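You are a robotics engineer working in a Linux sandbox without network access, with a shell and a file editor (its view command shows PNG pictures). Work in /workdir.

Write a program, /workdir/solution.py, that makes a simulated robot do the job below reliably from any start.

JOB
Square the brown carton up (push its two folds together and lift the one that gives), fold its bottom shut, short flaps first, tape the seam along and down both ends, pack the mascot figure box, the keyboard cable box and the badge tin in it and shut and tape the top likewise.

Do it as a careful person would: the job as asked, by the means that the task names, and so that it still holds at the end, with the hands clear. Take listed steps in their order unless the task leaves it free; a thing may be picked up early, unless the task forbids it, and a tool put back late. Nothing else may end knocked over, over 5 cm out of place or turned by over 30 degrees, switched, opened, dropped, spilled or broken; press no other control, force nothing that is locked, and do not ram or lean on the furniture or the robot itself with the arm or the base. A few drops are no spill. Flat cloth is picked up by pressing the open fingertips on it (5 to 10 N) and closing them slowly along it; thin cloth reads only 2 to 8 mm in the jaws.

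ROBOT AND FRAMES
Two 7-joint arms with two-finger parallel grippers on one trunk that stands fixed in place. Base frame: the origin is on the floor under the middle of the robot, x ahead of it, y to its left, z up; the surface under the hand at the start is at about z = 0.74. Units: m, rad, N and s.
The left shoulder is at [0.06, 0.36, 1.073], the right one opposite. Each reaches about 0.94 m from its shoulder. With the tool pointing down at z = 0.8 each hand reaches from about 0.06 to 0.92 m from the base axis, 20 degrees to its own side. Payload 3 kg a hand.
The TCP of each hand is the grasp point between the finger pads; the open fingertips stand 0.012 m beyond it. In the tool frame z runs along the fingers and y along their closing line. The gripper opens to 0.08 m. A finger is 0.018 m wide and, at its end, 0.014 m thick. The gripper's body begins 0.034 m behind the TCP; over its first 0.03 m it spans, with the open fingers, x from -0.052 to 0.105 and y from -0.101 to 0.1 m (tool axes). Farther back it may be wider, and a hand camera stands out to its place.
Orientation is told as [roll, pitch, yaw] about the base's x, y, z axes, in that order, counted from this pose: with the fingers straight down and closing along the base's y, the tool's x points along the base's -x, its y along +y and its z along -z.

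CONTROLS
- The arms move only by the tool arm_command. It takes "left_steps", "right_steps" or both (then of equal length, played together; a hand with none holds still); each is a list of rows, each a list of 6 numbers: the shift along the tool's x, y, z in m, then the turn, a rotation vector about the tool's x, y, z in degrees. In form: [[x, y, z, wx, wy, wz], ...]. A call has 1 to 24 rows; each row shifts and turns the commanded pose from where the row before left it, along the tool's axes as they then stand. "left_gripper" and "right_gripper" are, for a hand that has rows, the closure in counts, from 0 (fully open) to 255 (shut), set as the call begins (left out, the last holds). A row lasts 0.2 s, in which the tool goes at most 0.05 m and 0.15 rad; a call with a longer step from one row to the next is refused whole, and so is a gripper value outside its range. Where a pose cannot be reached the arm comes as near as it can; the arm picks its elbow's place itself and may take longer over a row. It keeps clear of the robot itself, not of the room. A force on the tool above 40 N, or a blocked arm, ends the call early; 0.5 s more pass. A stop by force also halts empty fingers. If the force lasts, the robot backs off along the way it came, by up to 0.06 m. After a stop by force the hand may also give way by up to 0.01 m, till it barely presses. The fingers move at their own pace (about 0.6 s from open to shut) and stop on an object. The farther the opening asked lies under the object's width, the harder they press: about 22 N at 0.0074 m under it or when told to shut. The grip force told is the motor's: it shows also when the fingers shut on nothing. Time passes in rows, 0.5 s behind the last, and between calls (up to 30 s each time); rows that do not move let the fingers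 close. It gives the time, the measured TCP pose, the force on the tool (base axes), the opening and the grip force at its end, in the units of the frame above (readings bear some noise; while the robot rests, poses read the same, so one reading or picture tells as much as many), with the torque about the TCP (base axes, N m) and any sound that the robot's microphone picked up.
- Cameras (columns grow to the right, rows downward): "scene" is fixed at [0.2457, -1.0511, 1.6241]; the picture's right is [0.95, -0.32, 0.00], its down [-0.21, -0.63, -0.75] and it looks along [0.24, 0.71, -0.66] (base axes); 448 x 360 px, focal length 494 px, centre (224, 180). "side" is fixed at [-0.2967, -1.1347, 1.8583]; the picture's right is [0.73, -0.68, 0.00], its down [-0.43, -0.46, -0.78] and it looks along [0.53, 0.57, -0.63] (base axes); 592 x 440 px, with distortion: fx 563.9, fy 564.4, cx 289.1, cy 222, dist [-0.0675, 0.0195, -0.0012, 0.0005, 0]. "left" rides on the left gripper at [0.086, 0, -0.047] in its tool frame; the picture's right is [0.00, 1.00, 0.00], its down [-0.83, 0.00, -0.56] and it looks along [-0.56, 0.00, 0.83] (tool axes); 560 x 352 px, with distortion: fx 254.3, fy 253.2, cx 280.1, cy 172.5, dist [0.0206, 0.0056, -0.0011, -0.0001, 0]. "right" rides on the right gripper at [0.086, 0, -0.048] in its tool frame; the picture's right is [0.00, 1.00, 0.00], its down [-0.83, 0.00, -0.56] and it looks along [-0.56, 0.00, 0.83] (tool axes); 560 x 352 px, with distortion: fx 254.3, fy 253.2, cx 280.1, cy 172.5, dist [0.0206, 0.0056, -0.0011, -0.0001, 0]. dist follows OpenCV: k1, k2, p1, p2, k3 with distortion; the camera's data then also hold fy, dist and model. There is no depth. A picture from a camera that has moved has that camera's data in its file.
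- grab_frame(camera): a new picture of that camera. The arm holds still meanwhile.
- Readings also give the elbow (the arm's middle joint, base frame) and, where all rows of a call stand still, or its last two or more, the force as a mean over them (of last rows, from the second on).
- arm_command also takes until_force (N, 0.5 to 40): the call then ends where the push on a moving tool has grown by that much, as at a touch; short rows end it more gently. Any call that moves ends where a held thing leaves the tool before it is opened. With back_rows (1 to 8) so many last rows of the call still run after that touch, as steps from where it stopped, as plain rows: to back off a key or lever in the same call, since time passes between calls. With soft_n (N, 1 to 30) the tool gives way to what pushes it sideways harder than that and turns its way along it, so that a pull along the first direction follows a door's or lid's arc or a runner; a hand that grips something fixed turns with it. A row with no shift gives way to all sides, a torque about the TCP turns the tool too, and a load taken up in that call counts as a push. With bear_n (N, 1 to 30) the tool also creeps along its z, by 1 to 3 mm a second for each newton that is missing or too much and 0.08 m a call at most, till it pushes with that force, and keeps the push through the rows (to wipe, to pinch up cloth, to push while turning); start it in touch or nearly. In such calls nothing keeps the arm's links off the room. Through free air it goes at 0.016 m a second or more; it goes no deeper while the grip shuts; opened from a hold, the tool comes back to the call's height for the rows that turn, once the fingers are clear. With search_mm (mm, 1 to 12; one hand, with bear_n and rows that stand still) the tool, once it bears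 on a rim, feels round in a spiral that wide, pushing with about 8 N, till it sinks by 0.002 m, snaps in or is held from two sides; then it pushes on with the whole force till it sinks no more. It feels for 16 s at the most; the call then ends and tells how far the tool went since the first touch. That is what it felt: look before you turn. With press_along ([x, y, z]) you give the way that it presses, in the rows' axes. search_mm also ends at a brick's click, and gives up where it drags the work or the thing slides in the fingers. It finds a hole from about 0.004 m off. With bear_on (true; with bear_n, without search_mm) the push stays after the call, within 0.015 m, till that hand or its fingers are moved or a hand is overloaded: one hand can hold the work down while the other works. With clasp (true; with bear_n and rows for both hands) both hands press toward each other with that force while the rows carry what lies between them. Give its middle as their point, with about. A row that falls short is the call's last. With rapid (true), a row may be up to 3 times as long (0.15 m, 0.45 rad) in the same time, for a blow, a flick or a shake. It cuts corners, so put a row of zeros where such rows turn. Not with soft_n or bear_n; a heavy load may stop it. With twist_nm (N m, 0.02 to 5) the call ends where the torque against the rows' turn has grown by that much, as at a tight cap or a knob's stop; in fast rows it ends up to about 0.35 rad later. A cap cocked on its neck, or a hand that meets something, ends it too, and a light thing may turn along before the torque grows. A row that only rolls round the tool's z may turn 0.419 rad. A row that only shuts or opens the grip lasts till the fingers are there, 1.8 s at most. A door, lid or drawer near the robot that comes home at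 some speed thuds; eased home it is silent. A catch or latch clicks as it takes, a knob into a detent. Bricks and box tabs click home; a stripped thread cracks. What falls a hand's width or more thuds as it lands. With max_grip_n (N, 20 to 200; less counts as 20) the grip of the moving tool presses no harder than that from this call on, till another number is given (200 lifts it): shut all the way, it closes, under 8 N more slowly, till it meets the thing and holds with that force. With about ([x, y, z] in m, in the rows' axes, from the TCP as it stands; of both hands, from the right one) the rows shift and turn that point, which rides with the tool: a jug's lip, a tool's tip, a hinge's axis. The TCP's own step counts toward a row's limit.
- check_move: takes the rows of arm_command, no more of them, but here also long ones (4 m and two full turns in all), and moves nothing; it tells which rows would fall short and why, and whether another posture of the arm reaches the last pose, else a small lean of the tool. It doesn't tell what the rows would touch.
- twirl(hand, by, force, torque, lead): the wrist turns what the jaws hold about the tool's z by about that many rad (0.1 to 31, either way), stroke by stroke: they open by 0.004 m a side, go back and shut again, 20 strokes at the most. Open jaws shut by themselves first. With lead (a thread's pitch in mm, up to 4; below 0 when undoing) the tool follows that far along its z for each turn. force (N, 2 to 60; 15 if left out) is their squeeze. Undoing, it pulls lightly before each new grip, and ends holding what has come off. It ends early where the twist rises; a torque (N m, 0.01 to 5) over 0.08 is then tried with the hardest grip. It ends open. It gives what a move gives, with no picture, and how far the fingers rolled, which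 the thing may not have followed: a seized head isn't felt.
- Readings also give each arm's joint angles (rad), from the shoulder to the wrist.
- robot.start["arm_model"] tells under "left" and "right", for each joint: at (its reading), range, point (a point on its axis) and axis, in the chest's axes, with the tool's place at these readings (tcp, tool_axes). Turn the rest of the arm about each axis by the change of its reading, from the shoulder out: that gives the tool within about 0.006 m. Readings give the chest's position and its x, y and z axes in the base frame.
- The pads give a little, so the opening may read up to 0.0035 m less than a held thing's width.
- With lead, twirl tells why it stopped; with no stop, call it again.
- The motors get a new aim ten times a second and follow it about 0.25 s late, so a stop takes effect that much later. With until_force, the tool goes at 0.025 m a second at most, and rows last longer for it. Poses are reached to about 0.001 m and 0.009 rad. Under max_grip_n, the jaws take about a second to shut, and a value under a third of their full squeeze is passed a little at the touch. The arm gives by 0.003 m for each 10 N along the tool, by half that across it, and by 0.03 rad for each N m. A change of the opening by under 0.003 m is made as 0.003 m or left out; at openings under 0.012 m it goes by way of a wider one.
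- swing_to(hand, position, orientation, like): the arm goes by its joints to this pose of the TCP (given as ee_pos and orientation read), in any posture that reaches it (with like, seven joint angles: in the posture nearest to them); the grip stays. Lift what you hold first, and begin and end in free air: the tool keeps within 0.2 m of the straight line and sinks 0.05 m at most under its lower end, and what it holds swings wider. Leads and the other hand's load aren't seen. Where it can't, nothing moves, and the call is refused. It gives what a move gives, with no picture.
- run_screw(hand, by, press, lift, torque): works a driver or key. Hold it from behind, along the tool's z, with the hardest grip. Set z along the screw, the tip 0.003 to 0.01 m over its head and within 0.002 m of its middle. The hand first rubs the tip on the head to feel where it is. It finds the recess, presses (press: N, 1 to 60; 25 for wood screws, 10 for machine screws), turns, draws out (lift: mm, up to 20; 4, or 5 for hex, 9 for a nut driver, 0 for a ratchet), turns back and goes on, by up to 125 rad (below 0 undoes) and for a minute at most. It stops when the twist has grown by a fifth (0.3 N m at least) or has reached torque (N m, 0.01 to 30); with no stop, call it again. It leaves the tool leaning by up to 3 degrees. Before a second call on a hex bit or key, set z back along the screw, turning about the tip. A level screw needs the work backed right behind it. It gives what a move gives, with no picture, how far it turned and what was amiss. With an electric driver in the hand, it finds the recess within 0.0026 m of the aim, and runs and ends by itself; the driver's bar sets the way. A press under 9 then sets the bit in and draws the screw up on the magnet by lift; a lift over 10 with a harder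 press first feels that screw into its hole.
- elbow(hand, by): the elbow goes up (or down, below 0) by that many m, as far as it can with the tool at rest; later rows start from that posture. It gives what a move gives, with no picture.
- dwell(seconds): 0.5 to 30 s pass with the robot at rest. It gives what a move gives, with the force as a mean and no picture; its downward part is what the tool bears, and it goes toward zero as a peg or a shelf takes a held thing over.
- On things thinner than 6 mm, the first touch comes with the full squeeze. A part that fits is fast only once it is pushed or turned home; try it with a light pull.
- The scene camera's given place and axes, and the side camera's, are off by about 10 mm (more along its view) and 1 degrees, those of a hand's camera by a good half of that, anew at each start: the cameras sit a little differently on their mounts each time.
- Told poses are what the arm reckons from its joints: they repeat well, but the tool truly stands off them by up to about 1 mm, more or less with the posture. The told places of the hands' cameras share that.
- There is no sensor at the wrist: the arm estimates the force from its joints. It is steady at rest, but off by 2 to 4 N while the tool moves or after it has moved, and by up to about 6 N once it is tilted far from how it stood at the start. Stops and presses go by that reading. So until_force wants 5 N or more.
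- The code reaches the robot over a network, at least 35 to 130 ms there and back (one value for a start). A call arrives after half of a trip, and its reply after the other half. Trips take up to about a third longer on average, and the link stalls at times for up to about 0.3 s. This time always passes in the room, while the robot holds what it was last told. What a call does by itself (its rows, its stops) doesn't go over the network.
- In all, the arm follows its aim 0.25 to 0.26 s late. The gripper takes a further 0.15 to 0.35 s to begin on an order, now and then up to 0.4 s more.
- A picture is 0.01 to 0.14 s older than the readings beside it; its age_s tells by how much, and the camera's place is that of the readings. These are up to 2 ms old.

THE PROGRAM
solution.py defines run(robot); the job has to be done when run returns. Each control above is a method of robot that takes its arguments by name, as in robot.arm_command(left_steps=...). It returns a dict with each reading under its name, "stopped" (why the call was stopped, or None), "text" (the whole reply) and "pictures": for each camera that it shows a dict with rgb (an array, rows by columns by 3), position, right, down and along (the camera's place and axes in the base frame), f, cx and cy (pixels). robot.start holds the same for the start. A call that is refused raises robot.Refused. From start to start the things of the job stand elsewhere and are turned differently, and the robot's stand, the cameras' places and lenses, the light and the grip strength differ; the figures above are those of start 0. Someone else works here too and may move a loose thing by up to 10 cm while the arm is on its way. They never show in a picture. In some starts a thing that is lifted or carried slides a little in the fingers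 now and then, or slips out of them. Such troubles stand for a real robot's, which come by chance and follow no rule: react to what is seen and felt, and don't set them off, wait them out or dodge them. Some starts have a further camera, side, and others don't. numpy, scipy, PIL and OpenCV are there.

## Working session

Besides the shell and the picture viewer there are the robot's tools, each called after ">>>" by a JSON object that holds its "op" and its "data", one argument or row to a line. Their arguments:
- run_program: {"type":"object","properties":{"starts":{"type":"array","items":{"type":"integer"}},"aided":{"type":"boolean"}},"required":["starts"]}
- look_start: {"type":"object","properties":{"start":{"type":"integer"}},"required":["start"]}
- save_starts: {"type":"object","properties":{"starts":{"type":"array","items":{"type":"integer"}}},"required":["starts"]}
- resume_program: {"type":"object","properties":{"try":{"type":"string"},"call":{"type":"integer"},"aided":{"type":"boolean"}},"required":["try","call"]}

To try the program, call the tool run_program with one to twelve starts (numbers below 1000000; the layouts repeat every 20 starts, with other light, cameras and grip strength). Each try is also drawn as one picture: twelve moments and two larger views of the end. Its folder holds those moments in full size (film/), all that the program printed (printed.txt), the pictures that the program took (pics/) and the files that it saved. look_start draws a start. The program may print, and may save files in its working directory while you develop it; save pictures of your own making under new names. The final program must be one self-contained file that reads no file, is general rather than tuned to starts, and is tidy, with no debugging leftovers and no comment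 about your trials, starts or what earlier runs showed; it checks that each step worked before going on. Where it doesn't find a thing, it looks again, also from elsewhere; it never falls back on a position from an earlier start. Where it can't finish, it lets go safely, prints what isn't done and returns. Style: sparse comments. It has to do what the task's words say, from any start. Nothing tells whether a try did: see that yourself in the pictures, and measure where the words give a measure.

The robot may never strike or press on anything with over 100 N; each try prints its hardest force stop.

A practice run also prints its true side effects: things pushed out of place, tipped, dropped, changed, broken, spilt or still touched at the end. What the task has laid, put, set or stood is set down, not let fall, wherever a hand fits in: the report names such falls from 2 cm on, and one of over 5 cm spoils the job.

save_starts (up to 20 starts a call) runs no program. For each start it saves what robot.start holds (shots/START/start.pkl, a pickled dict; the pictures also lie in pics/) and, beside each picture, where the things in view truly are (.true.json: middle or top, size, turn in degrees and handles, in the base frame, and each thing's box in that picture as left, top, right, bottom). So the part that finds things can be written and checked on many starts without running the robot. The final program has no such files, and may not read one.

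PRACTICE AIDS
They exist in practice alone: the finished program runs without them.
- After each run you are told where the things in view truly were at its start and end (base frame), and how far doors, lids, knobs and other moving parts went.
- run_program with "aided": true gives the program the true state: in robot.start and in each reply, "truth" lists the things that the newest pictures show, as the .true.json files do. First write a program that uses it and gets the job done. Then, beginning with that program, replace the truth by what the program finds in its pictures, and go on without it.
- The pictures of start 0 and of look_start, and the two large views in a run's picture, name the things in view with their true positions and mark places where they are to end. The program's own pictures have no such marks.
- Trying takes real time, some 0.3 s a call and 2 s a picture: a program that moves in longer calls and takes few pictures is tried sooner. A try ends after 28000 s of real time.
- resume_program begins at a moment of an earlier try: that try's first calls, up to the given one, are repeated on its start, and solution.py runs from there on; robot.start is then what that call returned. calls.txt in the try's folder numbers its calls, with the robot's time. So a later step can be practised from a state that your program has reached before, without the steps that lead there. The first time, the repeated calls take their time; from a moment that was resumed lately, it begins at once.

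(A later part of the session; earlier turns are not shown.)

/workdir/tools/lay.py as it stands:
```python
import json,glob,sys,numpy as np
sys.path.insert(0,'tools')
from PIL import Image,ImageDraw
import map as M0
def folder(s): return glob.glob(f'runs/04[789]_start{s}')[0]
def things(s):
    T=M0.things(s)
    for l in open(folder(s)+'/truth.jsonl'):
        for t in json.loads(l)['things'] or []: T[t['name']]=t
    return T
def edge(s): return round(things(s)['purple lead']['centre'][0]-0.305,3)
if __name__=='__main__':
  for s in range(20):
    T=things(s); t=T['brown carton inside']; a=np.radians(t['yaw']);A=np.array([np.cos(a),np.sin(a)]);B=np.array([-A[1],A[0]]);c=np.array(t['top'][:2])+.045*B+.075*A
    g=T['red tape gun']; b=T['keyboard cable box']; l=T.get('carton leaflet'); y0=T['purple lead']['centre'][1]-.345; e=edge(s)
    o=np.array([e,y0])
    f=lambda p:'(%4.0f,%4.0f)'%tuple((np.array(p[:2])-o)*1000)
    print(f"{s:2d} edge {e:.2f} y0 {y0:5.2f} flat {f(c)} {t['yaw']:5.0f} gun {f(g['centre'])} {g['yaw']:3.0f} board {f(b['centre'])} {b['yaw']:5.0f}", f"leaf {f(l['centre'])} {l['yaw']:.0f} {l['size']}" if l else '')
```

```bash
cd /workdir; cat tools/emu.py tools/sc2.py tools/sc3.py tools/sc4.py; cat src/dev.py src/stub.py exp/m2.py; cat tools/homes.json | head -c 2500
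```

```text
exec(open('tools/env.py').read())
def spinv(ax,a):
    K=np.array([[0,-ax[2],ax[1]],[ax[2],0,-ax[0]],[-ax[1],ax[0],0]]); return np.eye(3)+np.sin(a)[:,None,None]*K+(1-np.cos(a))[:,None,None]*(K@K)
def jacv(A,q):
    n=len(q); R=np.tile(np.eye(3),(n,1,1)); t=np.zeros((n,3)); P=[];W=[]
    for i in range(7):
        p=R@A.pt[i]+t; W.append(R@A.ax[i]); P.append(p); R=R@spinv(A.ax[i],q[:,i]-A.at[i]); t=p-R@A.pt[i]
    tcp=R@A.tcp+t; W=np.stack(W,1); P=np.stack(P,1)
    return np.concatenate([np.cross(W,tcp[:,None]-P),W],2).transpose(0,2,1),tcp,R@A.R,P
def dense(poses,step=.03,ang=.1):
    out=[poses[0]]
    for a,b in zip(poses,poses[1:]):
        out+=between(a,b,max(1,int(np.ceil(max(np.linalg.norm(b[0]-a[0])/step,Rotation.from_matrix(a[1].T@b[1]).magnitude()/ang)))))
    return out
def follow(A,q,poses):
    q=np.atleast_2d(q).copy(); Q=[];PP=[];E=[]
    for p,R in poses:
        for it in range(5):
            J,tcp,Rq,P=jacv(A,q); e=np.concatenate([p-tcp,Rotation.from_matrix(R@Rq.transpose(0,2,1)).as_rotvec()],1)
            Ji=J.transpose(0,2,1)@np.linalg.inv(J@J.transpose(0,2,1)+1e-5*np.eye(6)); dq=(Ji@e[...,None])[...,0]
            push=np.maximum(0,A.lo+.3-q)-np.maximum(0,q-A.hi+.3); push[:,3]=0
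            if it>=2 and (it==4 or not push.any()) and np.abs(e).max()<1e-3: break
            if it<3:
                nl=push-(Ji@(J@push[...,None]))[...,0]; dq+=nl*np.minimum(.6,.05/(np.linalg.norm(nl,axis=1,keepdims=True)+1e-9))
            q+=dq*np.minimum(1,.3/(np.abs(dq).max(1,keepdims=True)+1e-9))
        Q.append(q.copy()); PP.append(np.concatenate([P,tcp[:,None]],1)); E.append(np.linalg.norm(e,axis=1))
    return np.stack(Q,1),np.stack(PP,1),np.stack(E,1)
def margins(A,Q,E):
    m=np.minimum(Q-A.lo,A.hi-Q); m[...,3]=np.minimum(m[...,3]*3,Q[...,3]-.6)
    return np.where(E.max(1)<.004,m.min((1,2)),-9),m.min(1).argmin(1)+1
def hold(roller,f,phi,ug,beta,cam):
    u,v=-cos(phi)*Z-sin(phi)*f,sin(phi)*Z-cos(phi)*f; w=np.cross(u,v)
    return roller+(ug-.1415)*u+.033*v,frame(sin(beta)*u-cos(beta)*w,y=v*cam)
def tpath(b,end,ug,beta,cam,d=1):
    K=[(-.16,.05,-20),(-.14,-.055,-44),(-.116,-.055,-44),(-.116,0,-40),(-.105,.01,-25),(-.07,.01,-10),(.04,.01,15),(.1,.01,40),(.116,0,52),(.116,-.078,52),(.116,-.078,36),(.15,-.07,36),(.15,.04,15)]
    return dense([hold(b.at(s*d,0,RIM[end]+.006+h),b.u*d,f,ug,beta,cam) for s,h,f in K])
def balls(A,q):
    """sphere centres (n,k,3) and radii of an arm"""
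    J,tcp,R,P=jacv(A,q); z=R[:,:,2]; out=[];rad=[]
    def seg(a,b,r,n):
        for k in np.linspace(0,1,n): out.append(a+(b-a)*k); rad.append(r)
    seg(P[:,1],P[:,2],.07,5); seg(P[:,3],P[:,3],.075,1); a5=J[:,3:,4]; seg(P[:,3],P[:,4]-.25*a5,.065,3); seg(P[:,4]-.2*a5,P[:,4],.06,4)
    a6=J[:,3:,5]; seg(P[:,4]-.04*a6,P[:,4]+.05*a6,.055,2)
    seg(tcp-.26*z,tcp-.13*z,.05,4); seg(tcp-.067*z-.075*R[:,:,1],tcp-.067*z+.075*R[:,:,1],.036,5); seg(tcp-.058*z+.09*R[:,:,0],tcp,.022,1)
    return np.stack(out,1),np.array(rad)
def between_arms(ql,qr):
    a,ra=balls(ARM['left'],ql); b,rb=balls(ARM['right'],qr)
    d=np.linalg.norm(a[:,:,None]-b[:,None],axis=3)-ra[:,None]-rb
    return d.min((1,2))
def to_body(A,q):
    a,r=balls(A,q); a,r=a[:,8:],r[8:]; d=[]
    for c,rr,top in (((.06,.36),.075,1.1),((.06,-.36),.075,1.1),((-.18,0),.025,1.7)):
        d.append(np.hypot(np.hypot(a[...,0]-c[0],a[...,1]-c[1]),np.maximum(a[...,2]-top,0))-rr-r)
    return np.min(d,0).min(1)
EASY=vec(0,0,0,2.2,0,1,0)
def natural(A,pose,via=()):
    p,R,_=A.fk(EASY); Q,PP,E=follow(A,EASY,dense([(p,R),*via,pose])); return Q[:,-1]
exec(open('tools/emu.py').read())
A=ARM['right']; L=ARM['left']; HM=json.load(open('tools/homes.json'))
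H=vec(-.042,-.016,.036); hold=(H,lean(-X,32,-1))
def G(b,end,K): return [compose(gun_hanging(b.at(s,0,RIM[end]+.006+h),b.yaw,f),hold) for s,h,f in K]
K1=[(-.17,.05,-20),(-.14,-.055,-46),(-.116,-.055,-46),(-.116,0,-40),(-.105,.01,-25),(-.07,.01,-10)]
K2=[(-.07,.01,-10),(.04,.01,15),(.1,.01,40),(.116,0,52),(.116,-.078,52),(.116,-.078,36),(.15,-.07,36)]
K3=[(.15,-.07,36),(.15,.04,15),(-.17,.05,-20)]
def carry(g,b,end,sg):
    a=compose(gun_on_nose(g,0,0),hold); a1=shifted(a,.2*Z); e=G(b,end,K1[:1])[0]
    rv=Rotation.from_matrix(e[1]@a[1].T).as_rotvec(); 
    if np.sign(rv@a[1][:,2])!=sg: rv=rv-2*np.pi*unit(rv)
    return [a]+[(a1[0]+(e[0]-a1[0])*k,Rotation.from_rotvec(rv*k).as_matrix()@a[1]) for k in np.linspace(0,1,12)]
def chain(S,end,psi,sg,q0=None,n=60):
    g,b=Place(*HM[str(S)][0]),Place(*HM[str(S)][1][:2],psi); C=carry(g,b,end,sg)
    q=A.postures(*C[0],n=n if q0 is None else 400)
    q=q[np.abs(q[:,0])<2] if q0 is None else q[[np.linalg.norm(q-q0,axis=1).argmin()]]
    out=[];qq=q
    for P in (C,G(b,end,K1),G(b,end,K2),G(b,end,K3),C[::-1]):
        Q,_,E=follow(A,qq,dense(P)); out.append((Q,*margins(A,Q,E))); qq=Q[:,-1]
    ql1=natural(L,on_lid(b,RIM[end],0,0)); ql2=follow(L,ql1,dense([on_lid(b,RIM[end],k,0) for k in (0,.5,1)]))[0][:,-1]
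    gaps=np.array([[between_arms(ql.repeat(len(Q),0),Q).min() for Q in o[0]] for ql,o in ((ql1,out[1]),(ql2,out[2]))])
    body=np.array([min(to_body(A,o[0][i]).min() for o in out) for i in range(len(q))])
    return q,out,gaps,body
if __name__=='__main__':
  for S in (0,10,12):
    for psi in (91,108):
      for sg in (1,-1):
        q,out,gaps,body=chain(S,'top',psi,sg); m=np.min([o[1] for o in out[:4]],0)
        print(S,psi,sg,len(q),(m>.05).sum())
        for i in np.argsort(-m)[:12:4]:
            if m[i]>0: print('    ',q[i],*[f'{o[1][i]:.2f}q{o[2][i]}' for o in out],gaps[:,i]*1e3//1,body[i]*1e3//1,out[1][0][i,8],out[2][0][i,-1])
src=open('tools/sc2.py').read().split("if __name__")[0]; exec(src)
def best(pose,fam):
    q=A.postures(*pose,n=300); q=q[fam(q)]
    if not len(q): return -1,None
    m=np.minimum(q-A.lo,A.hi-q); m[:,3]*=3; m=m.min(1); return m.max(),q[m.argmax()]
fams={'flipout':lambda q:(q[:,4]<-1.2)&(q[:,1]>0)&(q[:,2]>0)&(np.abs(q[:,0])<2.4),'plain':lambda q:(np.abs(q[:,4])<1.6)&(np.abs(q[:,0])<2)&(np.abs(q[:,2])<2),'flippos':lambda q:(q[:,4]>1.2)&(np.abs(q[:,0])<2.4)&(q[:,2]>0)}
KK=[(-.116,-.055,-46),(-.116,0,-40),(-.07,.01,-10),(.04,.01,15),(.1,.01,40),(.116,-.078,52),(.15,-.07,36)]
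for name,fam in fams.items():
  for x,y in ((.52,-.16),(.56,-.12)):
    for psi in (80,95,110,125):
        r=[[best(p,fam) for p in G(Place(x,y,psi),end,KK)] for end in RIM]
        print(name,x,y,psi,*[vec(*[a for a,_ in k]) for k in r],r[1][0][1],r[1][5][1])
src=open('tools/sc2.py').read().split("if __name__")[0]; exec(src)
def carry(g,b,end,sg):
    a=compose(gun_on_nose(g,0,0),hold); a1=(vec(a[0][0],a[0][1],1.0),a[1]); e=compose(gun_hanging(b.at(S0,0,.27),b.yaw,0),hold)
    rv=Rotation.from_matrix(e[1]@a[1].T).as_rotvec(); 
    if np.sign(rv@a[1][:,2])!=sg: rv=rv-2*np.pi*unit(rv)
    return [a]+[(a1[0]+(e[0]-a1[0])*k**PW,Rotation.from_rotvec(rv*k).as_matrix()@a[1]) for k in np.linspace(0,1,12)]+G(b,end,K1[:1])
if __name__=='__main__':
  for S0,PW in ((-.05,.7),):
   for S in (0,10,12):
    for psi in (100,):
      for sg in (1,-1):
        q,out,gaps,body=chain(S,'top',psi,sg); m=np.min([o[1] for o in out[:4]],0)
        print(S,psi,sg,len(q),(m>.05).sum())
        for i in range(len(q)):
            if m[i]>0.05: print('    ',q[i],*[f'{o[1][i]:.2f}q{o[2][i]}' for o in out],gaps[:,i]*1e3//1,body[i]*1e3//1,out[1][0][i,8])


# ================================================================ DEV ONLY
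import json
np.set_printoptions(precision=3, suppress=True, linewidth=170)
TRUTH = {}
_log = open('truth.jsonl', 'w')
_rows = open('rows.jsonl', 'w')
_call = Arms.call
def _take(o, name=''):
    tr = o.get('truth')
    if isinstance(tr, dict): tr = tr.get('things', tr)
    _take.k = getattr(_take, 'k', 0) + 1
    for t in tr or []: TRUTH[t['name']] = dict(t, k=_take.k)
    if name == 'grab_frame': _log.write(json.dumps({'k': _take.k - 1, 'things': tr}) + '\n'); _log.flush()
def _dev_call(self, name, **args):
    q0 = {h: list(self.now[h + '_joint angles']) for h in HANDS}; t0 = self.now['t']
    o = _call(self, name, **args); _take(o, name)
    if name in ('arm_command', 'swing_to', 'elbow'): _rows.write(json.dumps([name, args, q0, {h: list(o[h + '_joint angles']) for h in HANDS}, o['t'] - t0, [str(v) for k, v in o.items() if 'reach' in k]]) + '\n'); _rows.flush()
    self.n = getattr(self, 'n', 0) + 1
    return o
Arms.call = _dev_call
def pic(A, *cams):
    for c in cams:
        if c in A.robot.start.get('pictures', {}) or c != 'side':
            try: A.call('grab_frame', camera=c)
            except A.robot.Refused: pass
def T(n): return TRUTH['brown carton' + (' ' + n if n else '')]
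def cart():
    s = ' '.join(f"{n[13:].replace(' flap','').replace(' bottom','B').replace(' top','T').replace(' wall','W')}={t['now']:.0f}" for n, t in sorted(TRUTH.items()) if 'now' in t and n.startswith('brown'))
    c = TRUTH.get('brown carton', {})
    return f"C{c.get('centre')} {c.get('yaw')} {c.get('tilt')} {s}"
def say(A, tag, q=False, c=True):
    print(f"[{tag}] t={A.now['t']:.0f} F", A.force('left').round(), A.force('right').round(), cart() if c else '')
    if q: print('     q', *(vec(*A.now[h + '_joint angles']).round(2) for h in HANDS))
def true_hold(J, cams=('scene',)):
    pic(J.arms, *cams); t = TRUTH['red tape gun']; p, R = J.arms.pose('right'); H, R0 = on_handle(GUN_LEAN)
    c, h = [R0 @ R.T @ (vec(*q) - p) for q in (t['centre'], t['handles'][0])]
    want = vec(0, 0, .029) - H
    Q = Rotation.from_rotvec(np.cross(unit(want), unit(c))); J.hold = (H, Q.as_matrix().T @ R0)
    return Q.as_rotvec(degrees=True)[1:], np.linalg.norm(c) * 1000
def roller_at(J):
    p, R = J.arms.pose('right'); q = p + R @ J.hold[1].T @ (ROLLER - J.hold[0]) - J.box.at()
    return vec(q @ J.box.u, q @ J.box.v, q[2]) * 1000


def note(tag, *a):
    A = JOB[0].arms if JOB else None
    f = lambda x: f'({x.x:.3f},{x.y:.3f},{x.yaw:.0f})' if isinstance(x, Place) else f'{x:.3f}' if isinstance(x, (float, np.floating)) else str(x.round(1)) if isinstance(x, np.ndarray) else str(x)
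    s = f"{getattr(A, 'n', 0)} {tag} " + ' '.join(map(f, a))
    _notes.write(f"{s} | t={A.now['t']:.0f} F{A.force('left').round()}{A.force('right').round()} {cart()} q" + ' '.join(str(vec(*A.now[h + '_joint angles']).round(1)) for h in HANDS) + '\n'); _notes.flush()
JOB = []
_notes = open('notes.txt', 'w')
def fresh(n):
    t = TRUTH.get(n)
    return t if t and t.get('k') == _take.k else None
def true_box(up):
    c = TRUTH['brown carton']; a = heading(c['yaw']); n = np.cross(Z, a) * (1 if up == 'bottom' else -1)
    w = [TRUTH.get(f'brown carton {k} wall') for k in ('left', 'right', 'back')]
    al = max((x for x in w[:2] if x), key=lambda x: x['k'])['now']
    if w[0] and w[1] and min(w[0]['k'], w[1]['k']) > c['k']:
        l, r = vec(*w[0]['centre']), vec(*w[1]['centre']); m = (l + r) / 2; yaw = bearing(l - r)
    else:
        m = vec(*c['centre']) + 0.0767 * sin(al) * n + 0.075 * cos(al) * a; yaw = c['yaw']
    return Place(m[0], m[1], 90 + wrap(yaw - 90, 180))
class Eyes:
    def __init__(self, arms): self.arms = arms
    def shoot(self, *hands):
        out = []
        for h in hands:
            self.arms.call('grab_frame', camera=h); out.append(self.arms.n)
        return out
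    def calibrate(self, views): pass
    def log(self, kind, views, guess, found, *more):
        P = lambda p: [p.x, p.y, p.yaw] if p else None
        open('looks.jsonl', 'a').write(json.dumps([kind, views, P(guess), P(found), *more]) + '\n'); return found
    def everything(self, views):
        P = lambda t: Place(*t['centre'][:2], t['yaw'])
        lead = TRUTH['purple lead']['centre']; e, y0 = lead[0] - .305, lead[1] - .345
        l = TRUTH.get('carton leaflet'); leaf = P(l) if l else Place(e + .505, y0 - .22, -90)
        return (self.flat(views, None), self.gun(views, None), {n: self.item(n, views, None) for n in ITEMS}, P(TRUTH['keyboard cable box']), leaf.moved(0, -.0965), e)
    def flat(self, views, guess):
        t = max((TRUTH.get(n, {'k': -1}) for n in ('brown carton inside', 'brown carton')), key=lambda t: t['k'])
        return self.log('flat', views, guess, Place(*t['top'][:2], t['yaw']).moved(.075, .045) if 'top' in t else Place(*t['centre'][:2], t['yaw']).moved(.075))
    def gun(self, views, guess):
        t = TRUTH['red tape gun']; return self.log('gun', views, guess, Place(*t['centre'][:2], t['yaw']))
    def item(self, name, views, guess):
        t = TRUTH[name]; return self.log(name, views, guess and guess[0], Place(*t['centre'][:2], t['yaw'])), ITEMS[name], t['foot_top_z'][0] - TABLE
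    def box(self, views, guess, state):
        return self.log('box', views, guess, true_box(state[0]), state)
import pickle, base64
def prepare(J, end):
    J.bring_home(end, (end, 'open')); J.fold_short_flaps(end); J.look_at_box((end, 'shorts')); note('box', J.box)
    J.fold_long_flaps(end)
def taping(end):
    k = end[0].upper()
    return [('tape' + k, lambda J: (J.crease(end), J.turn(end, TAPING_YAW))), ('gun' + k, lambda J: J.fetch_gun(end)), ('lay' + k, lambda J: (J.hold_seam(end), J.lay_tape(end))),
            ('back' + k, lambda J: (J.gun_state('done'), J.return_gun(), J.look_at_box((end, 'shut')), note('box', J.box), pic(J.arms, 'scene')))]
def packing(J, name):
    J.arms.move(right=viewing(J.box.at(-0.24, 0.17, 0.43), J.box.at(-0.05, 0, 0.12), 15)); J.pack(name)
STAGES = [('survey', lambda J: (J.survey(), J.plan_home())), ('square', lambda J: J.square_up()), ('foldB', lambda J: prepare(J, 'bottom')),
          *taping('bottom'), ('flip', lambda J: J.turn_over()), ('home', lambda J: J.bring_home('top', ('top', 'open'))),
          *[(n[:4], lambda J, n=n: packing(J, n)) for n in ITEMS], ('foldT', lambda J: prepare(J, 'top')), *taping('top')]
def freeze(x):
    if isinstance(x, Place): return ('PLACE', x.x, x.y, x.yaw)
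    if isinstance(x, dict): return {k: freeze(v) for k, v in x.items() if k not in ('arms', 'eyes')}
    return type(x)(map(freeze, x)) if type(x) in (list, tuple) else x
def thaw(x):
    if type(x) is tuple and len(x) == 4 and isinstance(x[0], str) and x[0] == 'PLACE': return Place(*x[1:])
    if isinstance(x, dict): return {k: thaw(v) for k, v in x.items()}
    return type(x)(map(thaw, x)) if type(x) in (list, tuple) else x
def run(robot):
    J = Job(robot); JOB.append(J); A = J.arms; names = [n for n, _ in STAGES]; first, last = 0, len(names)
    if 'RESUME' in globals():
        name, A.n, A.aim, job, eyes, truth, _take.k = thaw(pickle.loads(base64.b64decode(RESUME)))
        J.__dict__.update(job); J.eyes.__dict__.update(eyes); TRUTH.update(truth); first = names.index(name)
    else: _take(robot.start); A.n = 0
    if globals().get('UNTIL'): last = names.index(UNTIL) + 1
    try:
        for name, stage in STAGES[first:last]:
            if 'MOCK' not in globals(): pickle.dump(freeze((name, A.n, A.aim, J.__dict__, J.eyes.__dict__, TRUTH, _take.k)), open(f'state_{name}.pkl', 'wb'))
            stage(J)
    except (Trouble, robot.Refused) as e:
        note('TROUBLE', e); print('TROUBLE', e); pic(A, 'scene', 'side')
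{"0": [[0.535, -0.525, 10.0], [0.5445454545454546, -0.19382352941176473, 91.0], [0.7585, -0.27, -90.0], [0.461, 0.1, 170.0], 0.35, 0.020358508452773094], "1": [[0.616, -0.411, 13.0], [0.5445454545454546, -0.06805882352941173, 91.0], [0.8085, -0.16999999999999996, -90.0], [0.704, 0.196, 91.0], 0.4, 0.0418684184551239], "2": [[0.434, -0.409, 17.0], [0.509090909090909, -0.16017647058823525, 91.0], [0.6919660518343219, -0.16475704914485878, -80.0], [0.416, 0.132, 84.0], 0.25, 0.014494296163320541], "3": [[0.556, -0.464, 6.0], [0.48545454545454547, -0.14458823529411768, 91.0], [0.7585, -0.22, -90.0], [0.514, 0.12, -88.0], 0.35, 0.02593488246202469], "4": [[0.43, -0.448, 7.0], [0.48545454545454547, -0.11682352941176471, 88.0], [0.6575587851926572, -0.20663219856820864, -92.0], [0.417, 0.137, -87.0], 0.25, 0.022052893415093422], "5": [[0.47, -0.485, 4.0], [0.49727272727272726, -0.1538235294117647, 94.0], [0.6686322498961836, -0.21905041977744408, -87.0], [0.376, 0.168, -162.0], 0.25, 0.02093961462378502], "6": [[0.609, -0.524, 9.0], [0.5327272727272727, -0.19282352941176473, 91.0], [0.8085, -0.27, -90.0], [0.64, 0.068, -94.0], 0.4, 0.03182711452245712], "7": [[0.525, -0.541, 18.0], [0.47363636363636363, -0.20982352941176474, 94.0], [0.7084999999999999, -0.31999999999999995, -90.0], [0.488, 0.036, -94.0], 0.3, 0.024196168407797813], "8": [[0.513, -0.494, 0.0], [0.509090909090909, -0.15105882352941175, 91.0], [0.7086322498961837, -0.2630504197774441, -87.0], [0.573, 0.13, -84.0], 0.3, 0.03182711452245712], "9": [[0.526, -0.525, 4.0], [0.48545454545454547, -0.19382352941176473, 94.0], [0.7084999999999999, -0.27, -90.0], [0.494, 0.065, -91.0], 0.3, 0.03], "10": [[0.56, -0.375, 10.0], [0.47363636363636363, -0.05558823529411766, 88.0], [0.7585, -0.11999999999999997, -90.0], [0.493, 0.281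, 12.0], 0.35, 0.022544773769390097], "11": [[0.566, -0.414, 11.0], [0.5327272727272727, -0.08282352941176468, 94.0], [0.8085, -0.16999999999999996, -90.0], [0.602, 0.173, -96.0], 0.4, 0.025205790996551514], "12": [[0.43, -0.527, 8.0], [0.49727272727272726, -0.18405882352941177, 94.0], [0.6857165910495671, -0.2812138695057441, -73.0], [0.409, 0.074, -77.0], 0.25, 0.024899577721953392], "13": [[0.547, -0.426, 9.0], [0.509090909090909, -0.15364705882352941, 91.0], [0.7585, -0.16999999999999996, -90.0], [0.481, 0.21, 0.0], 0.35, 0.015494320541620255], "14": [[0.616, -0.475, 7.0], [0.5327272727272727, -0.14382352941176468, 91.0], [0.8085, -0.22, -90.0], [0.571, 0.12, -102.0], 0.4, 0.0320531
```

```bash
cd /workdir; cat tools/mock.py tools/env.py tools/res.sh tools/n.sh tools/last.py; ls runs | tail -30; ls exp
```

```text
"""mock.py mainfile starts... : dry run, prints plan and least clearances per step"""
import sys,pickle,inspect; sys.path.insert(0,'tools')
import lay
exec(open('tools/emu.py').read()+open(sys.argv[1]).read())
np.set_printoptions(precision=2,suppress=True,linewidth=170)
OUT=[];JOB=[]
def note(tag,*a):
    if tag in('home','stand','flip','slide','TROUBLE'): OUT.append(tag+' '+' '.join(f'({x.x:.2f},{x.y:.2f},{x.yaw:.0f})' if isinstance(x,Place) else f'{x*1e3:.0f}' if isinstance(x,(float,np.floating)) else str(x) for x in a))
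def pic(*a): pass
Job.gun_state=lambda *a: None
def _take(*a): pass
class Eyes:
    def __init__(s,arms): pass
    def shoot(s,*h): return []
    def calibrate(s,v): pass
    def everything(s,v):
        T=lay.things(S); e=lay.edge(S); y0=T['purple lead']['centre'][1]-.345; P=lambda t:Place(*t['centre'][:2],t['yaw'])
        t=T['brown carton inside']; l=T.get('carton leaflet'); leaf=P(l) if l else Place(e+.505,y0-.22,-90)
        return Place(*t['top'][:2],t['yaw']).moved(.075,.045),P(T['red tape gun']),{n:(P(T[n]),sz,.006) for n,sz in ITEMS.items()},P(T['keyboard cable box']),leaf.moved(0,-.0965),e
    def flat(s,v,g): return g
    def gun(s,v,g): return g
    def item(s,n,v,g): return g
    def box(s,v,g,st): return g
    def __getattr__(s,n): return lambda *a,**k: True
def stack():
    f=sys._getframe(1); o=[]
    while f:
        if hasattr(Job,f.f_code.co_name) and f.f_code.co_name!='run': o.append(f.f_code.co_name)
        f=f.f_back
    return o
import os; V=os.environ.get('V'); OFF=len((open('src/base.py').read()+open('src/shapes.py').read()).split('\n'))-1
def where():
    f=sys._getframe(1); o=[]
    while f:
        if hasattr(Job,f.f_code.co_name) and f.f_code.co_name!='run': o.append(f'{f.f_code.co_name}:{f.f_lineno-OFF}')
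        f=f.f_back
    return '<'.join(o[:2])
class Robot:
    class Refused(Exception): pass
    def __init__(s):
        s.start=pickle.load(open(f'shots/{S}/start.pkl','rb')); s.o={k:v for k,v in s.start.items() if k!='pictures'}; s.o['stopped']=None; s.rows=0; s.calls=0; s.gaps={}; s.q={h:vec(*s.o[h+'_joint angles'])[None] for h in HANDS}; s.lim={}; s.near={}
    def put(s,h,p,R):
        s.o[h+'_ee_pos']=list(p); s.o[h+'_orientation']=list(Rotation.from_matrix(R@DOWN).as_euler('xyz'))
        J=JOB[0]
        if J.gun:
            st=stack(); pts=hand_points((p,R))
            g=[distance(pts,[o]).min() for o in J.solids()]+[pts[:,2].min()-TABLE+.02]; i=int(np.argmin(g)); k=st[0] if st else '?'
            nm=(['handle','roll','nose','tray','leaf']+[n[:4] for n in J.items]+['table'])[i]
            if not(k in('tape','lay_tape','roll') and i<3) and (k,nm) not in (('take_gun','handle'),('return_gun','handle')) and not (k=='pick' and nm==list(J.items)[0][:4]) and g[i]<s.gaps.get(k,(1,))[0]: s.gaps[k]=g[i],h[0]+':'+nm+(f'{p.round(2)}{R[2,0]:.2f}' if g[i]<0 else '')
    def arm_command(s,**a):
        s.calls+=1; n=max(len(a.get(h+'_steps',[])) for h in HANDS); QQ={}; k=(stack()+['?'])[0]
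        for h in HANDS:
            p=vec(*s.o[h+'_ee_pos']); R=Rotation.from_euler('xyz',s.o[h+'_orientation']).as_matrix()@DOWN; path=[]
            for r in a.get(h+'_steps',[]):
                assert np.linalg.norm(r[:3])<=.05 and np.radians(np.linalg.norm(r[3:]))<=.15
                p=p+R@r[:3]; R=R@Rotation.from_rotvec(r[3:],degrees=True).as_matrix(); s.put(h,p,R); path.append((p,R))
            QQ[h]=s.q[h].repeat(n,0)
            if path:
                Q,_,E=follow(ARM[h],s.q[h],path); m,j=margins(ARM[h],Q,E); QQ[h]=Q[0]; s.q[h]=Q[:,-1]
                if m[0]<s.lim.get(k,(9,))[0]: s.lim[k]=m[0],f'{h[0]}q{j[0]}'
                if V and m[0]<.12: print('  ',where(),h,f'{m[0]:.2f} q{j[0]}',Q[0,0],'->',Q[0,-1],p)
                if m[0]<-.5: s.reset(h,p,R)
                s.o[h+'_joint angles']=list(s.q[h][0])
                g=to_body(ARM[h],Q[0]).min()
                if g<s.near.get(k,(9,))[0]: s.near[k]=g,h[0]+'body'
            if h+'_gripper' in a: s.o[h+'_width']=max(.08*(1-a[h+'_gripper']/255),{'take_gun':.022,'pick':.051}.get(k,0))
        g=between_arms(QQ['left'],QQ['right']).min()
        if g<s.near.get(k,(9,))[0]: s.near[k]=g,'arms'
        if V and g<.01: print('  ',where(),f'arms {g*1e3:.0f}',s.q['left'][0],s.q['right'][0])
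        s.rows+=n; return dict(s.o)
    def reset(s,h,p,R,like=EASY):
        q=ARM[h].postures(p,R)
        if len(q): s.q[h]=q[np.linalg.norm(q-like,axis=1).argmin()][None]; s.o[h+'_joint angles']=list(s.q[h][0])
    def elbow(s,hand,by):
        A=ARM[hand]; q=s.q[hand]; p,R,P=A.fk(q[0]); z0=P[3,2]
        for i in range(60):
            J,_,_,P=jacv(A,q); N=np.linalg.svd(J[0])[2][-1]; d=jacv(A,q+.01*N)[3][0,3]-P[0,3]; sg=np.sign(d[2]*by) if i else (np.sign(d[2]*by) if abs(d[2])>3e-4 else np.sign(d[1]*SIDE[hand]))
            if i and sg*N@last<0 and (by>0): break
            if i and by<0: sg=np.sign(N@last)
            last=sg*N; q=follow(A,q+.04*last,[(p,R)])[0][:,0]
            if abs(P[0,3,2]-z0)>=abs(by): break
        s.q[hand]=q; s.o[hand+'_joint angles']=list(q[0]); return dict(s.o)
    def check_move(s,**a): return {}
    def swing_to(s,hand,position,orientation,like):
        pose=vec(*position),Rotation.from_euler('xyz',orientation).as_matrix()@DOWN; s.put(hand,*pose); s.reset(hand,*pose,vec(*like)); return dict(s.o)
MOCK=True
import collections
TRUTH=collections.defaultdict(lambda:dict(centre=[0,0,0],yaw=0,tilt=0))
for S in map(int,sys.argv[2:] or range(20)):
    OUT.clear(); JOB.clear(); r=Robot(); run(r)
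    print(S,f'{r.rows*.2+r.calls*.65:.0f}s',*OUT,'|',*[f'{k}={g*1e3:.0f}{n}' for k,(g,n) in r.gaps.items() if g<.012],'|',*[f'{k}={m:.2f}{n}' for k,(m,n) in r.lim.items() if m<.12],'|',*[f'{k}={g*1e3:.0f}{n}' for k,(g,n) in r.near.items() if g<.015])
import sys,pickle,json,glob; sys.path.insert(0,'tools')
exec(open('src/base.py').read()+open('src/shapes.py').read()+open('src/steps.py').read()); Rot=Rotation
exec(open('exp/kin.py').read()); np.set_printoptions(precision=2,suppress=True,linewidth=170)
ST=pickle.load(open('shots/15/start.pkl','rb')); ARM={h:Arm(ST,h) for h in HANDS}
#!/bin/bash
# res.sh RUN STAGE [UNTIL]: appends the saved state to solution.py, prints the call to resume from
python3 - "$@" <<'P'
import sys,glob,pickle,base64
f=sorted(glob.glob(f'runs/{sys.argv[1]}*/state_{sys.argv[2]}.pkl'))[-1]; b=open(f,'rb').read()
open('solution.py','a').write(f"\nRESUME = {base64.b64encode(b)!r}\nUNTIL = {(sys.argv[3:] or [None])[0]!r}\n"); print(f.split('/')[1], 'call', pickle.loads(b)[1])
P
#!/bin/bash
# n.sh run [from-line] [cols]: notes without joint angles
for d in runs/$1*; do echo "== $d"; tail -n +${2:-1} $d/notes.txt | sed -e 's/ q\[.*//' -e 's/  */ /g' -e 's/\[ /[/g' -e 's/\. / /g' -e 's/\.\]/]/g' -e 's/ [a-z]*[BT]=-\?0\b//g' -e 's/ backW=[0-9]*//' -e 's/ rightW=[0-9]*//' | cut -c1-${3:-200}; done
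import sys,glob,os; sys.path.insert(0,'tools')
from mont import mont
from PIL import Image
# last.py n cols scale [filter] [run]
n,cols,sc=int(sys.argv[1]),int(sys.argv[2]),float(sys.argv[3]); flt=sys.argv[4] if len(sys.argv)>4 else ''
run=sorted(glob.glob('runs/'+(sys.argv[5] if len(sys.argv)>5 else '')+'*'))[-1]
fs=sorted(f for f in glob.glob(run+'/pics/*.png') if flt in os.path.basename(f))[-n:]
ims=[Image.open(f).convert('RGB').rotate(180) if ('left' in f or 'right' in f) else Image.open(f).convert('RGB') for f in fs]
mont(ims,'v/a.png',cols,sc,[f.split('/')[-1] for f in fs])
050_start12
051_start0
051_start15
052_start0
053_start0
053_start15
054_start0
054_start15
055_start1
055_start15
055_start18
056_start1
056_start15
057_start1
058_start1
058_start11
058_start14
058_start6
059_start0
059_start1
060_start0
061_start0
061_start8
062_start0
063_start0
064_start0
065_start0
066_start0
067_start0
068_start8
e1.py
e10.py
e11.py
e12.py
e13.py
e14.py
e15.py
e16.py
e17.py
e18.py
e19.py
e2.py
e20.py
e21.py
e22.py
e23.py
e24.py
e25.py
e26.py
e3.py
e4.py
e5.py
e6.py
e7.py
e8.py
e9.py
f1.py
f2.py
g0.py
h1.py
h2.py
h3.py
kin.py
lib0.py
m1.py
m2.py
o1.py
p1.py
p2.py
p3.py
r1.py
s1.py
t1.py
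t2.py
t3.py
t4.py
```

View /workdir/start0/pics/000_side.png

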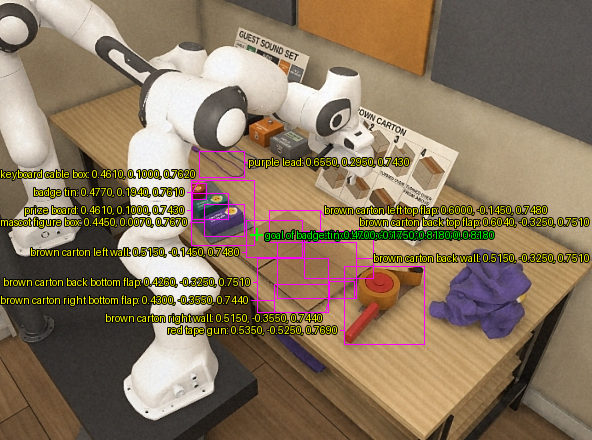

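```bash
cd /workdir; cat exp/kin.py; cat exp/h3.py; ls runs/068_start8 runs/068_start8/pics | head -60; cat tools/homes.py
```

```text
def spin(axis, ang):
    return Rot.from_rotvec(np.asarray(ang)[..., None] * axis).as_matrix()
def turn_between(w, u, v):
    return np.arctan2(np.cross(u, v) @ w, (u * v).sum(-1) - (u @ w) * (v @ w))
def two_turns(w1, w2, u, v, sign):
    """Angles about w1 and w2 that take u to v (w2 first)."""
    k, n = w1 @ w2, np.cross(w1, w2)
    a = (k * (u @ w2) - v @ w1) / (k * k - 1); b = (k * (v @ w1) - u @ w2) / (k * k - 1)
    g = ((u * u).sum(-1) - a * a - b * b - 2 * a * b * k) / (n @ n)
    m = a[:, None] * w1 + b[:, None] * w2 + sign * np.sqrt(np.abs(g))[:, None] * n
    return turn_between(w1, m, v), turn_between(w2, u, m), g >= 0
class Arm:
    def __init__(s, start, hand):
        m = start['arm_model'][hand]
        C = np.array(start['chest axes'], float).T; o = np.array(start['chest position'], float)
        s.at = np.array(m['at']); s.lo, s.hi = np.array(m['range']).T
        s.pt = np.array(m['point']) @ C.T + o
        s.ax = np.array([unit(C @ a) for a in np.array(m['axis'])])
        s.tcp = C @ m['tcp'] + o
        s.R = Rot.from_matrix(C @ np.array(m['tool_axes']).T).as_matrix()
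    def fk(s, q):
        R, t, pts = np.eye(3), np.zeros(3), []
        for i, d in enumerate(q - s.at):
            pts.append(R @ s.pt[i] + t)
            R = R @ spin(s.ax[i], d)
            t = pts[-1] - R @ s.pt[i]
        return R @ s.tcp + t, R @ s.R, np.array(pts)
    def margin(s, q): return np.minimum(q - s.lo, s.hi - q)
    def postures(s, p, R, n=230):
        """All joint solutions within the limits, sampled over the last joint."""
        ax, S, E, W, F = s.ax, s.pt[1], s.pt[3], s.pt[5], s.pt[6]
        d7 = np.linspace(s.lo[6], s.hi[6], n) - s.at[6]
        Rt = R @ s.R.T
        G = Rt @ spin(ax[6], -d7)
        Wn = p + Rt @ (F - s.tcp) + G @ (W - F)
        u, v = (x - ax[3] * (x @ ax[3]) for x in (W - E, S - E))
        c = (u @ u + v @ v - ((Wn - S) ** 2).sum(-1)) / (2 * np.linalg.norm(u) * np.linalg.norm(v))
        mid = turn_between(ax[3], u, v)
        d4 = mid + np.sign(-mid) * np.arccos(np.clip(c, -1, 1))
        R4 = spin(ax[3], d4); out = []
        for s1 in (1, -1):
            d5, d6, ok = two_turns(ax[4], ax[5], np.einsum('nji,nj->ni', G, S - Wn), (S - E) @ R4 + E - W, s1)
            M = G @ (R4 @ spin(ax[4], d5) @ spin(ax[5], d6)).transpose(0, 2, 1)
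            for s2 in (1, -1):
                d1, d2, ok2 = two_turns(ax[0], ax[1], np.tile(ax[2], (n, 1)), M @ ax[2], s2)
                N = (spin(ax[0], d1) @ spin(ax[1], d2)).transpose(0, 2, 1) @ M
                d3 = turn_between(ax[2], np.tile(ax[3], (n, 1)), N @ ax[3])
                q = np.column_stack([d1, d2, d3, d4, d5, d6, d7]) + s.at
                mid7 = (s.lo + s.hi) / 2
                q = (q - mid7 + np.pi) % (2 * np.pi) - np.pi + mid7
                out.append(q[ok & ok2 & (np.abs(c) <= 1) & (s.margin(q).min(1) >= 0)])
        return np.vstack(out)
    def route(s, poses, q0=None, jump=0.45):
        """The joint path along the poses that keeps farthest from the limits."""
        Q, back = [], []
        for k, (p, R) in enumerate(poses):
            q = s.postures(p, R)
            if not len(q): return -1 + k / len(poses), None
            m = s.margin(q).min(1)
            if k == 0: score = m if q0 is None else np.where(np.abs(q - q0).max(1) < jump, m, -9)
            else:
                D = np.abs(q[:, None] - Q[-1][None]).max(2)
                c = np.where(D < jump, score[None] - 0.01 * D, -9); back.append(c.argmax(1)); score = np.minimum(c.max(1), m)
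            if score.max() < -1: return -1 + k / len(poses), None
            Q.append(q)
        i = score.argmax(); best = score[i]; path = [Q[-1][i]]
        for q, b in zip(Q[-2::-1], back[::-1]): i = b[i]; path.append(q[i])
        return best, np.array(path[::-1])
def lay_tape(J, end):
    A = J.arms; box = J.box; rim = RIM[end]
    def roll(step, *keys, fix=False):
        ok = A.move(step, right=J.with_gun(*[gun_hanging(box.at(s, 0, rim + 0.006 + h), box.yaw, tilt) for s, h, tilt in ramp(keys, (0.05, 0.05, 5))[1:]]), must=False)
        h = J.hold; e = true_hold(J); r = roller_at(J)
        if not fix: J.hold = h
        note(str(np.round(keys[-1], 4)), ok, e[0], r, A.width('right') * 1000, A.now['right_grasp_force'], A.heard)
    roll(0.03, (-0.2, 0.06, -10), (-0.16, 0.03, -20))
    for G in (24, 27, 30, 33, 36, 200):
        A.grip(right=SHUT, max_grip_n=G)
        roll(.03, (-.16, .03, -20), (-.135, -.055, -48), fix=True)
        roll(.005, (-.135, -.055, -48), (-.111, -.055, -48), (-.111, -.04, -48))
        roll(.02, (-.111, -.04, -48), (-.14, -.02, -30), (-.16, .03, -20))
        if 'rip' in A.heard: break
Job.lay_tape = lay_tape
runs/068_start8:
calls.txt
film
film.png
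looks.jsonl
notes.txt
pics
printed.txt
rows.jsonl
solution.py
state_gunB.pkl
state_layB.pkl
state_tapeB.pkl
truth.jsonl

runs/068_start8/pics:
097_left.json
097_left.png
102_right.json
102_right.png
111_scene.json
111_scene.png
113_scene.json
113_scene.png
119_scene.json
119_scene.png
122_scene.json
122_scene.png
124_scene.json
124_scene.png
126_scene.json
126_scene.png
129_scene.json
129_scene.png
131_scene.json
131_scene.png
133_scene.json
133_scene.png
136_scene.json
136_scene.png
138_scene.json
138_scene.png
140_scene.json
140_scene.png
exec(open('tools/emu.py').read()); import lay
def note(*a): pass
out={}
for S in range(20):
    T=lay.things(S); e=lay.edge(S); y0=T['purple lead']['centre'][1]-.345; P=lambda t:Place(*t['centre'][:2],t['yaw'])
    l=T.get('carton leaflet'); leaf=P(l) if l else Place(e+.505,y0-.22,-90)
    J=Job.__new__(Job); J.gun=P(T['red tape gun']); J.items={n:(P(T[n]),sz,.006) for n,sz in ITEMS.items()}; J.tray=P(T['keyboard cable box']); J.foot=leaf.moved(0,-.0965); J.edge=e
    J.plan_home(); out[S]=[[*p.spot[0]] for p in (J.gun,J.home,J.foot,J.tray)]+[e,float(J.home_room)]
    print(S,*[np.round(v,2) for v in out[S]])
json.dump(out,open('tools/homes.json','w'))
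```

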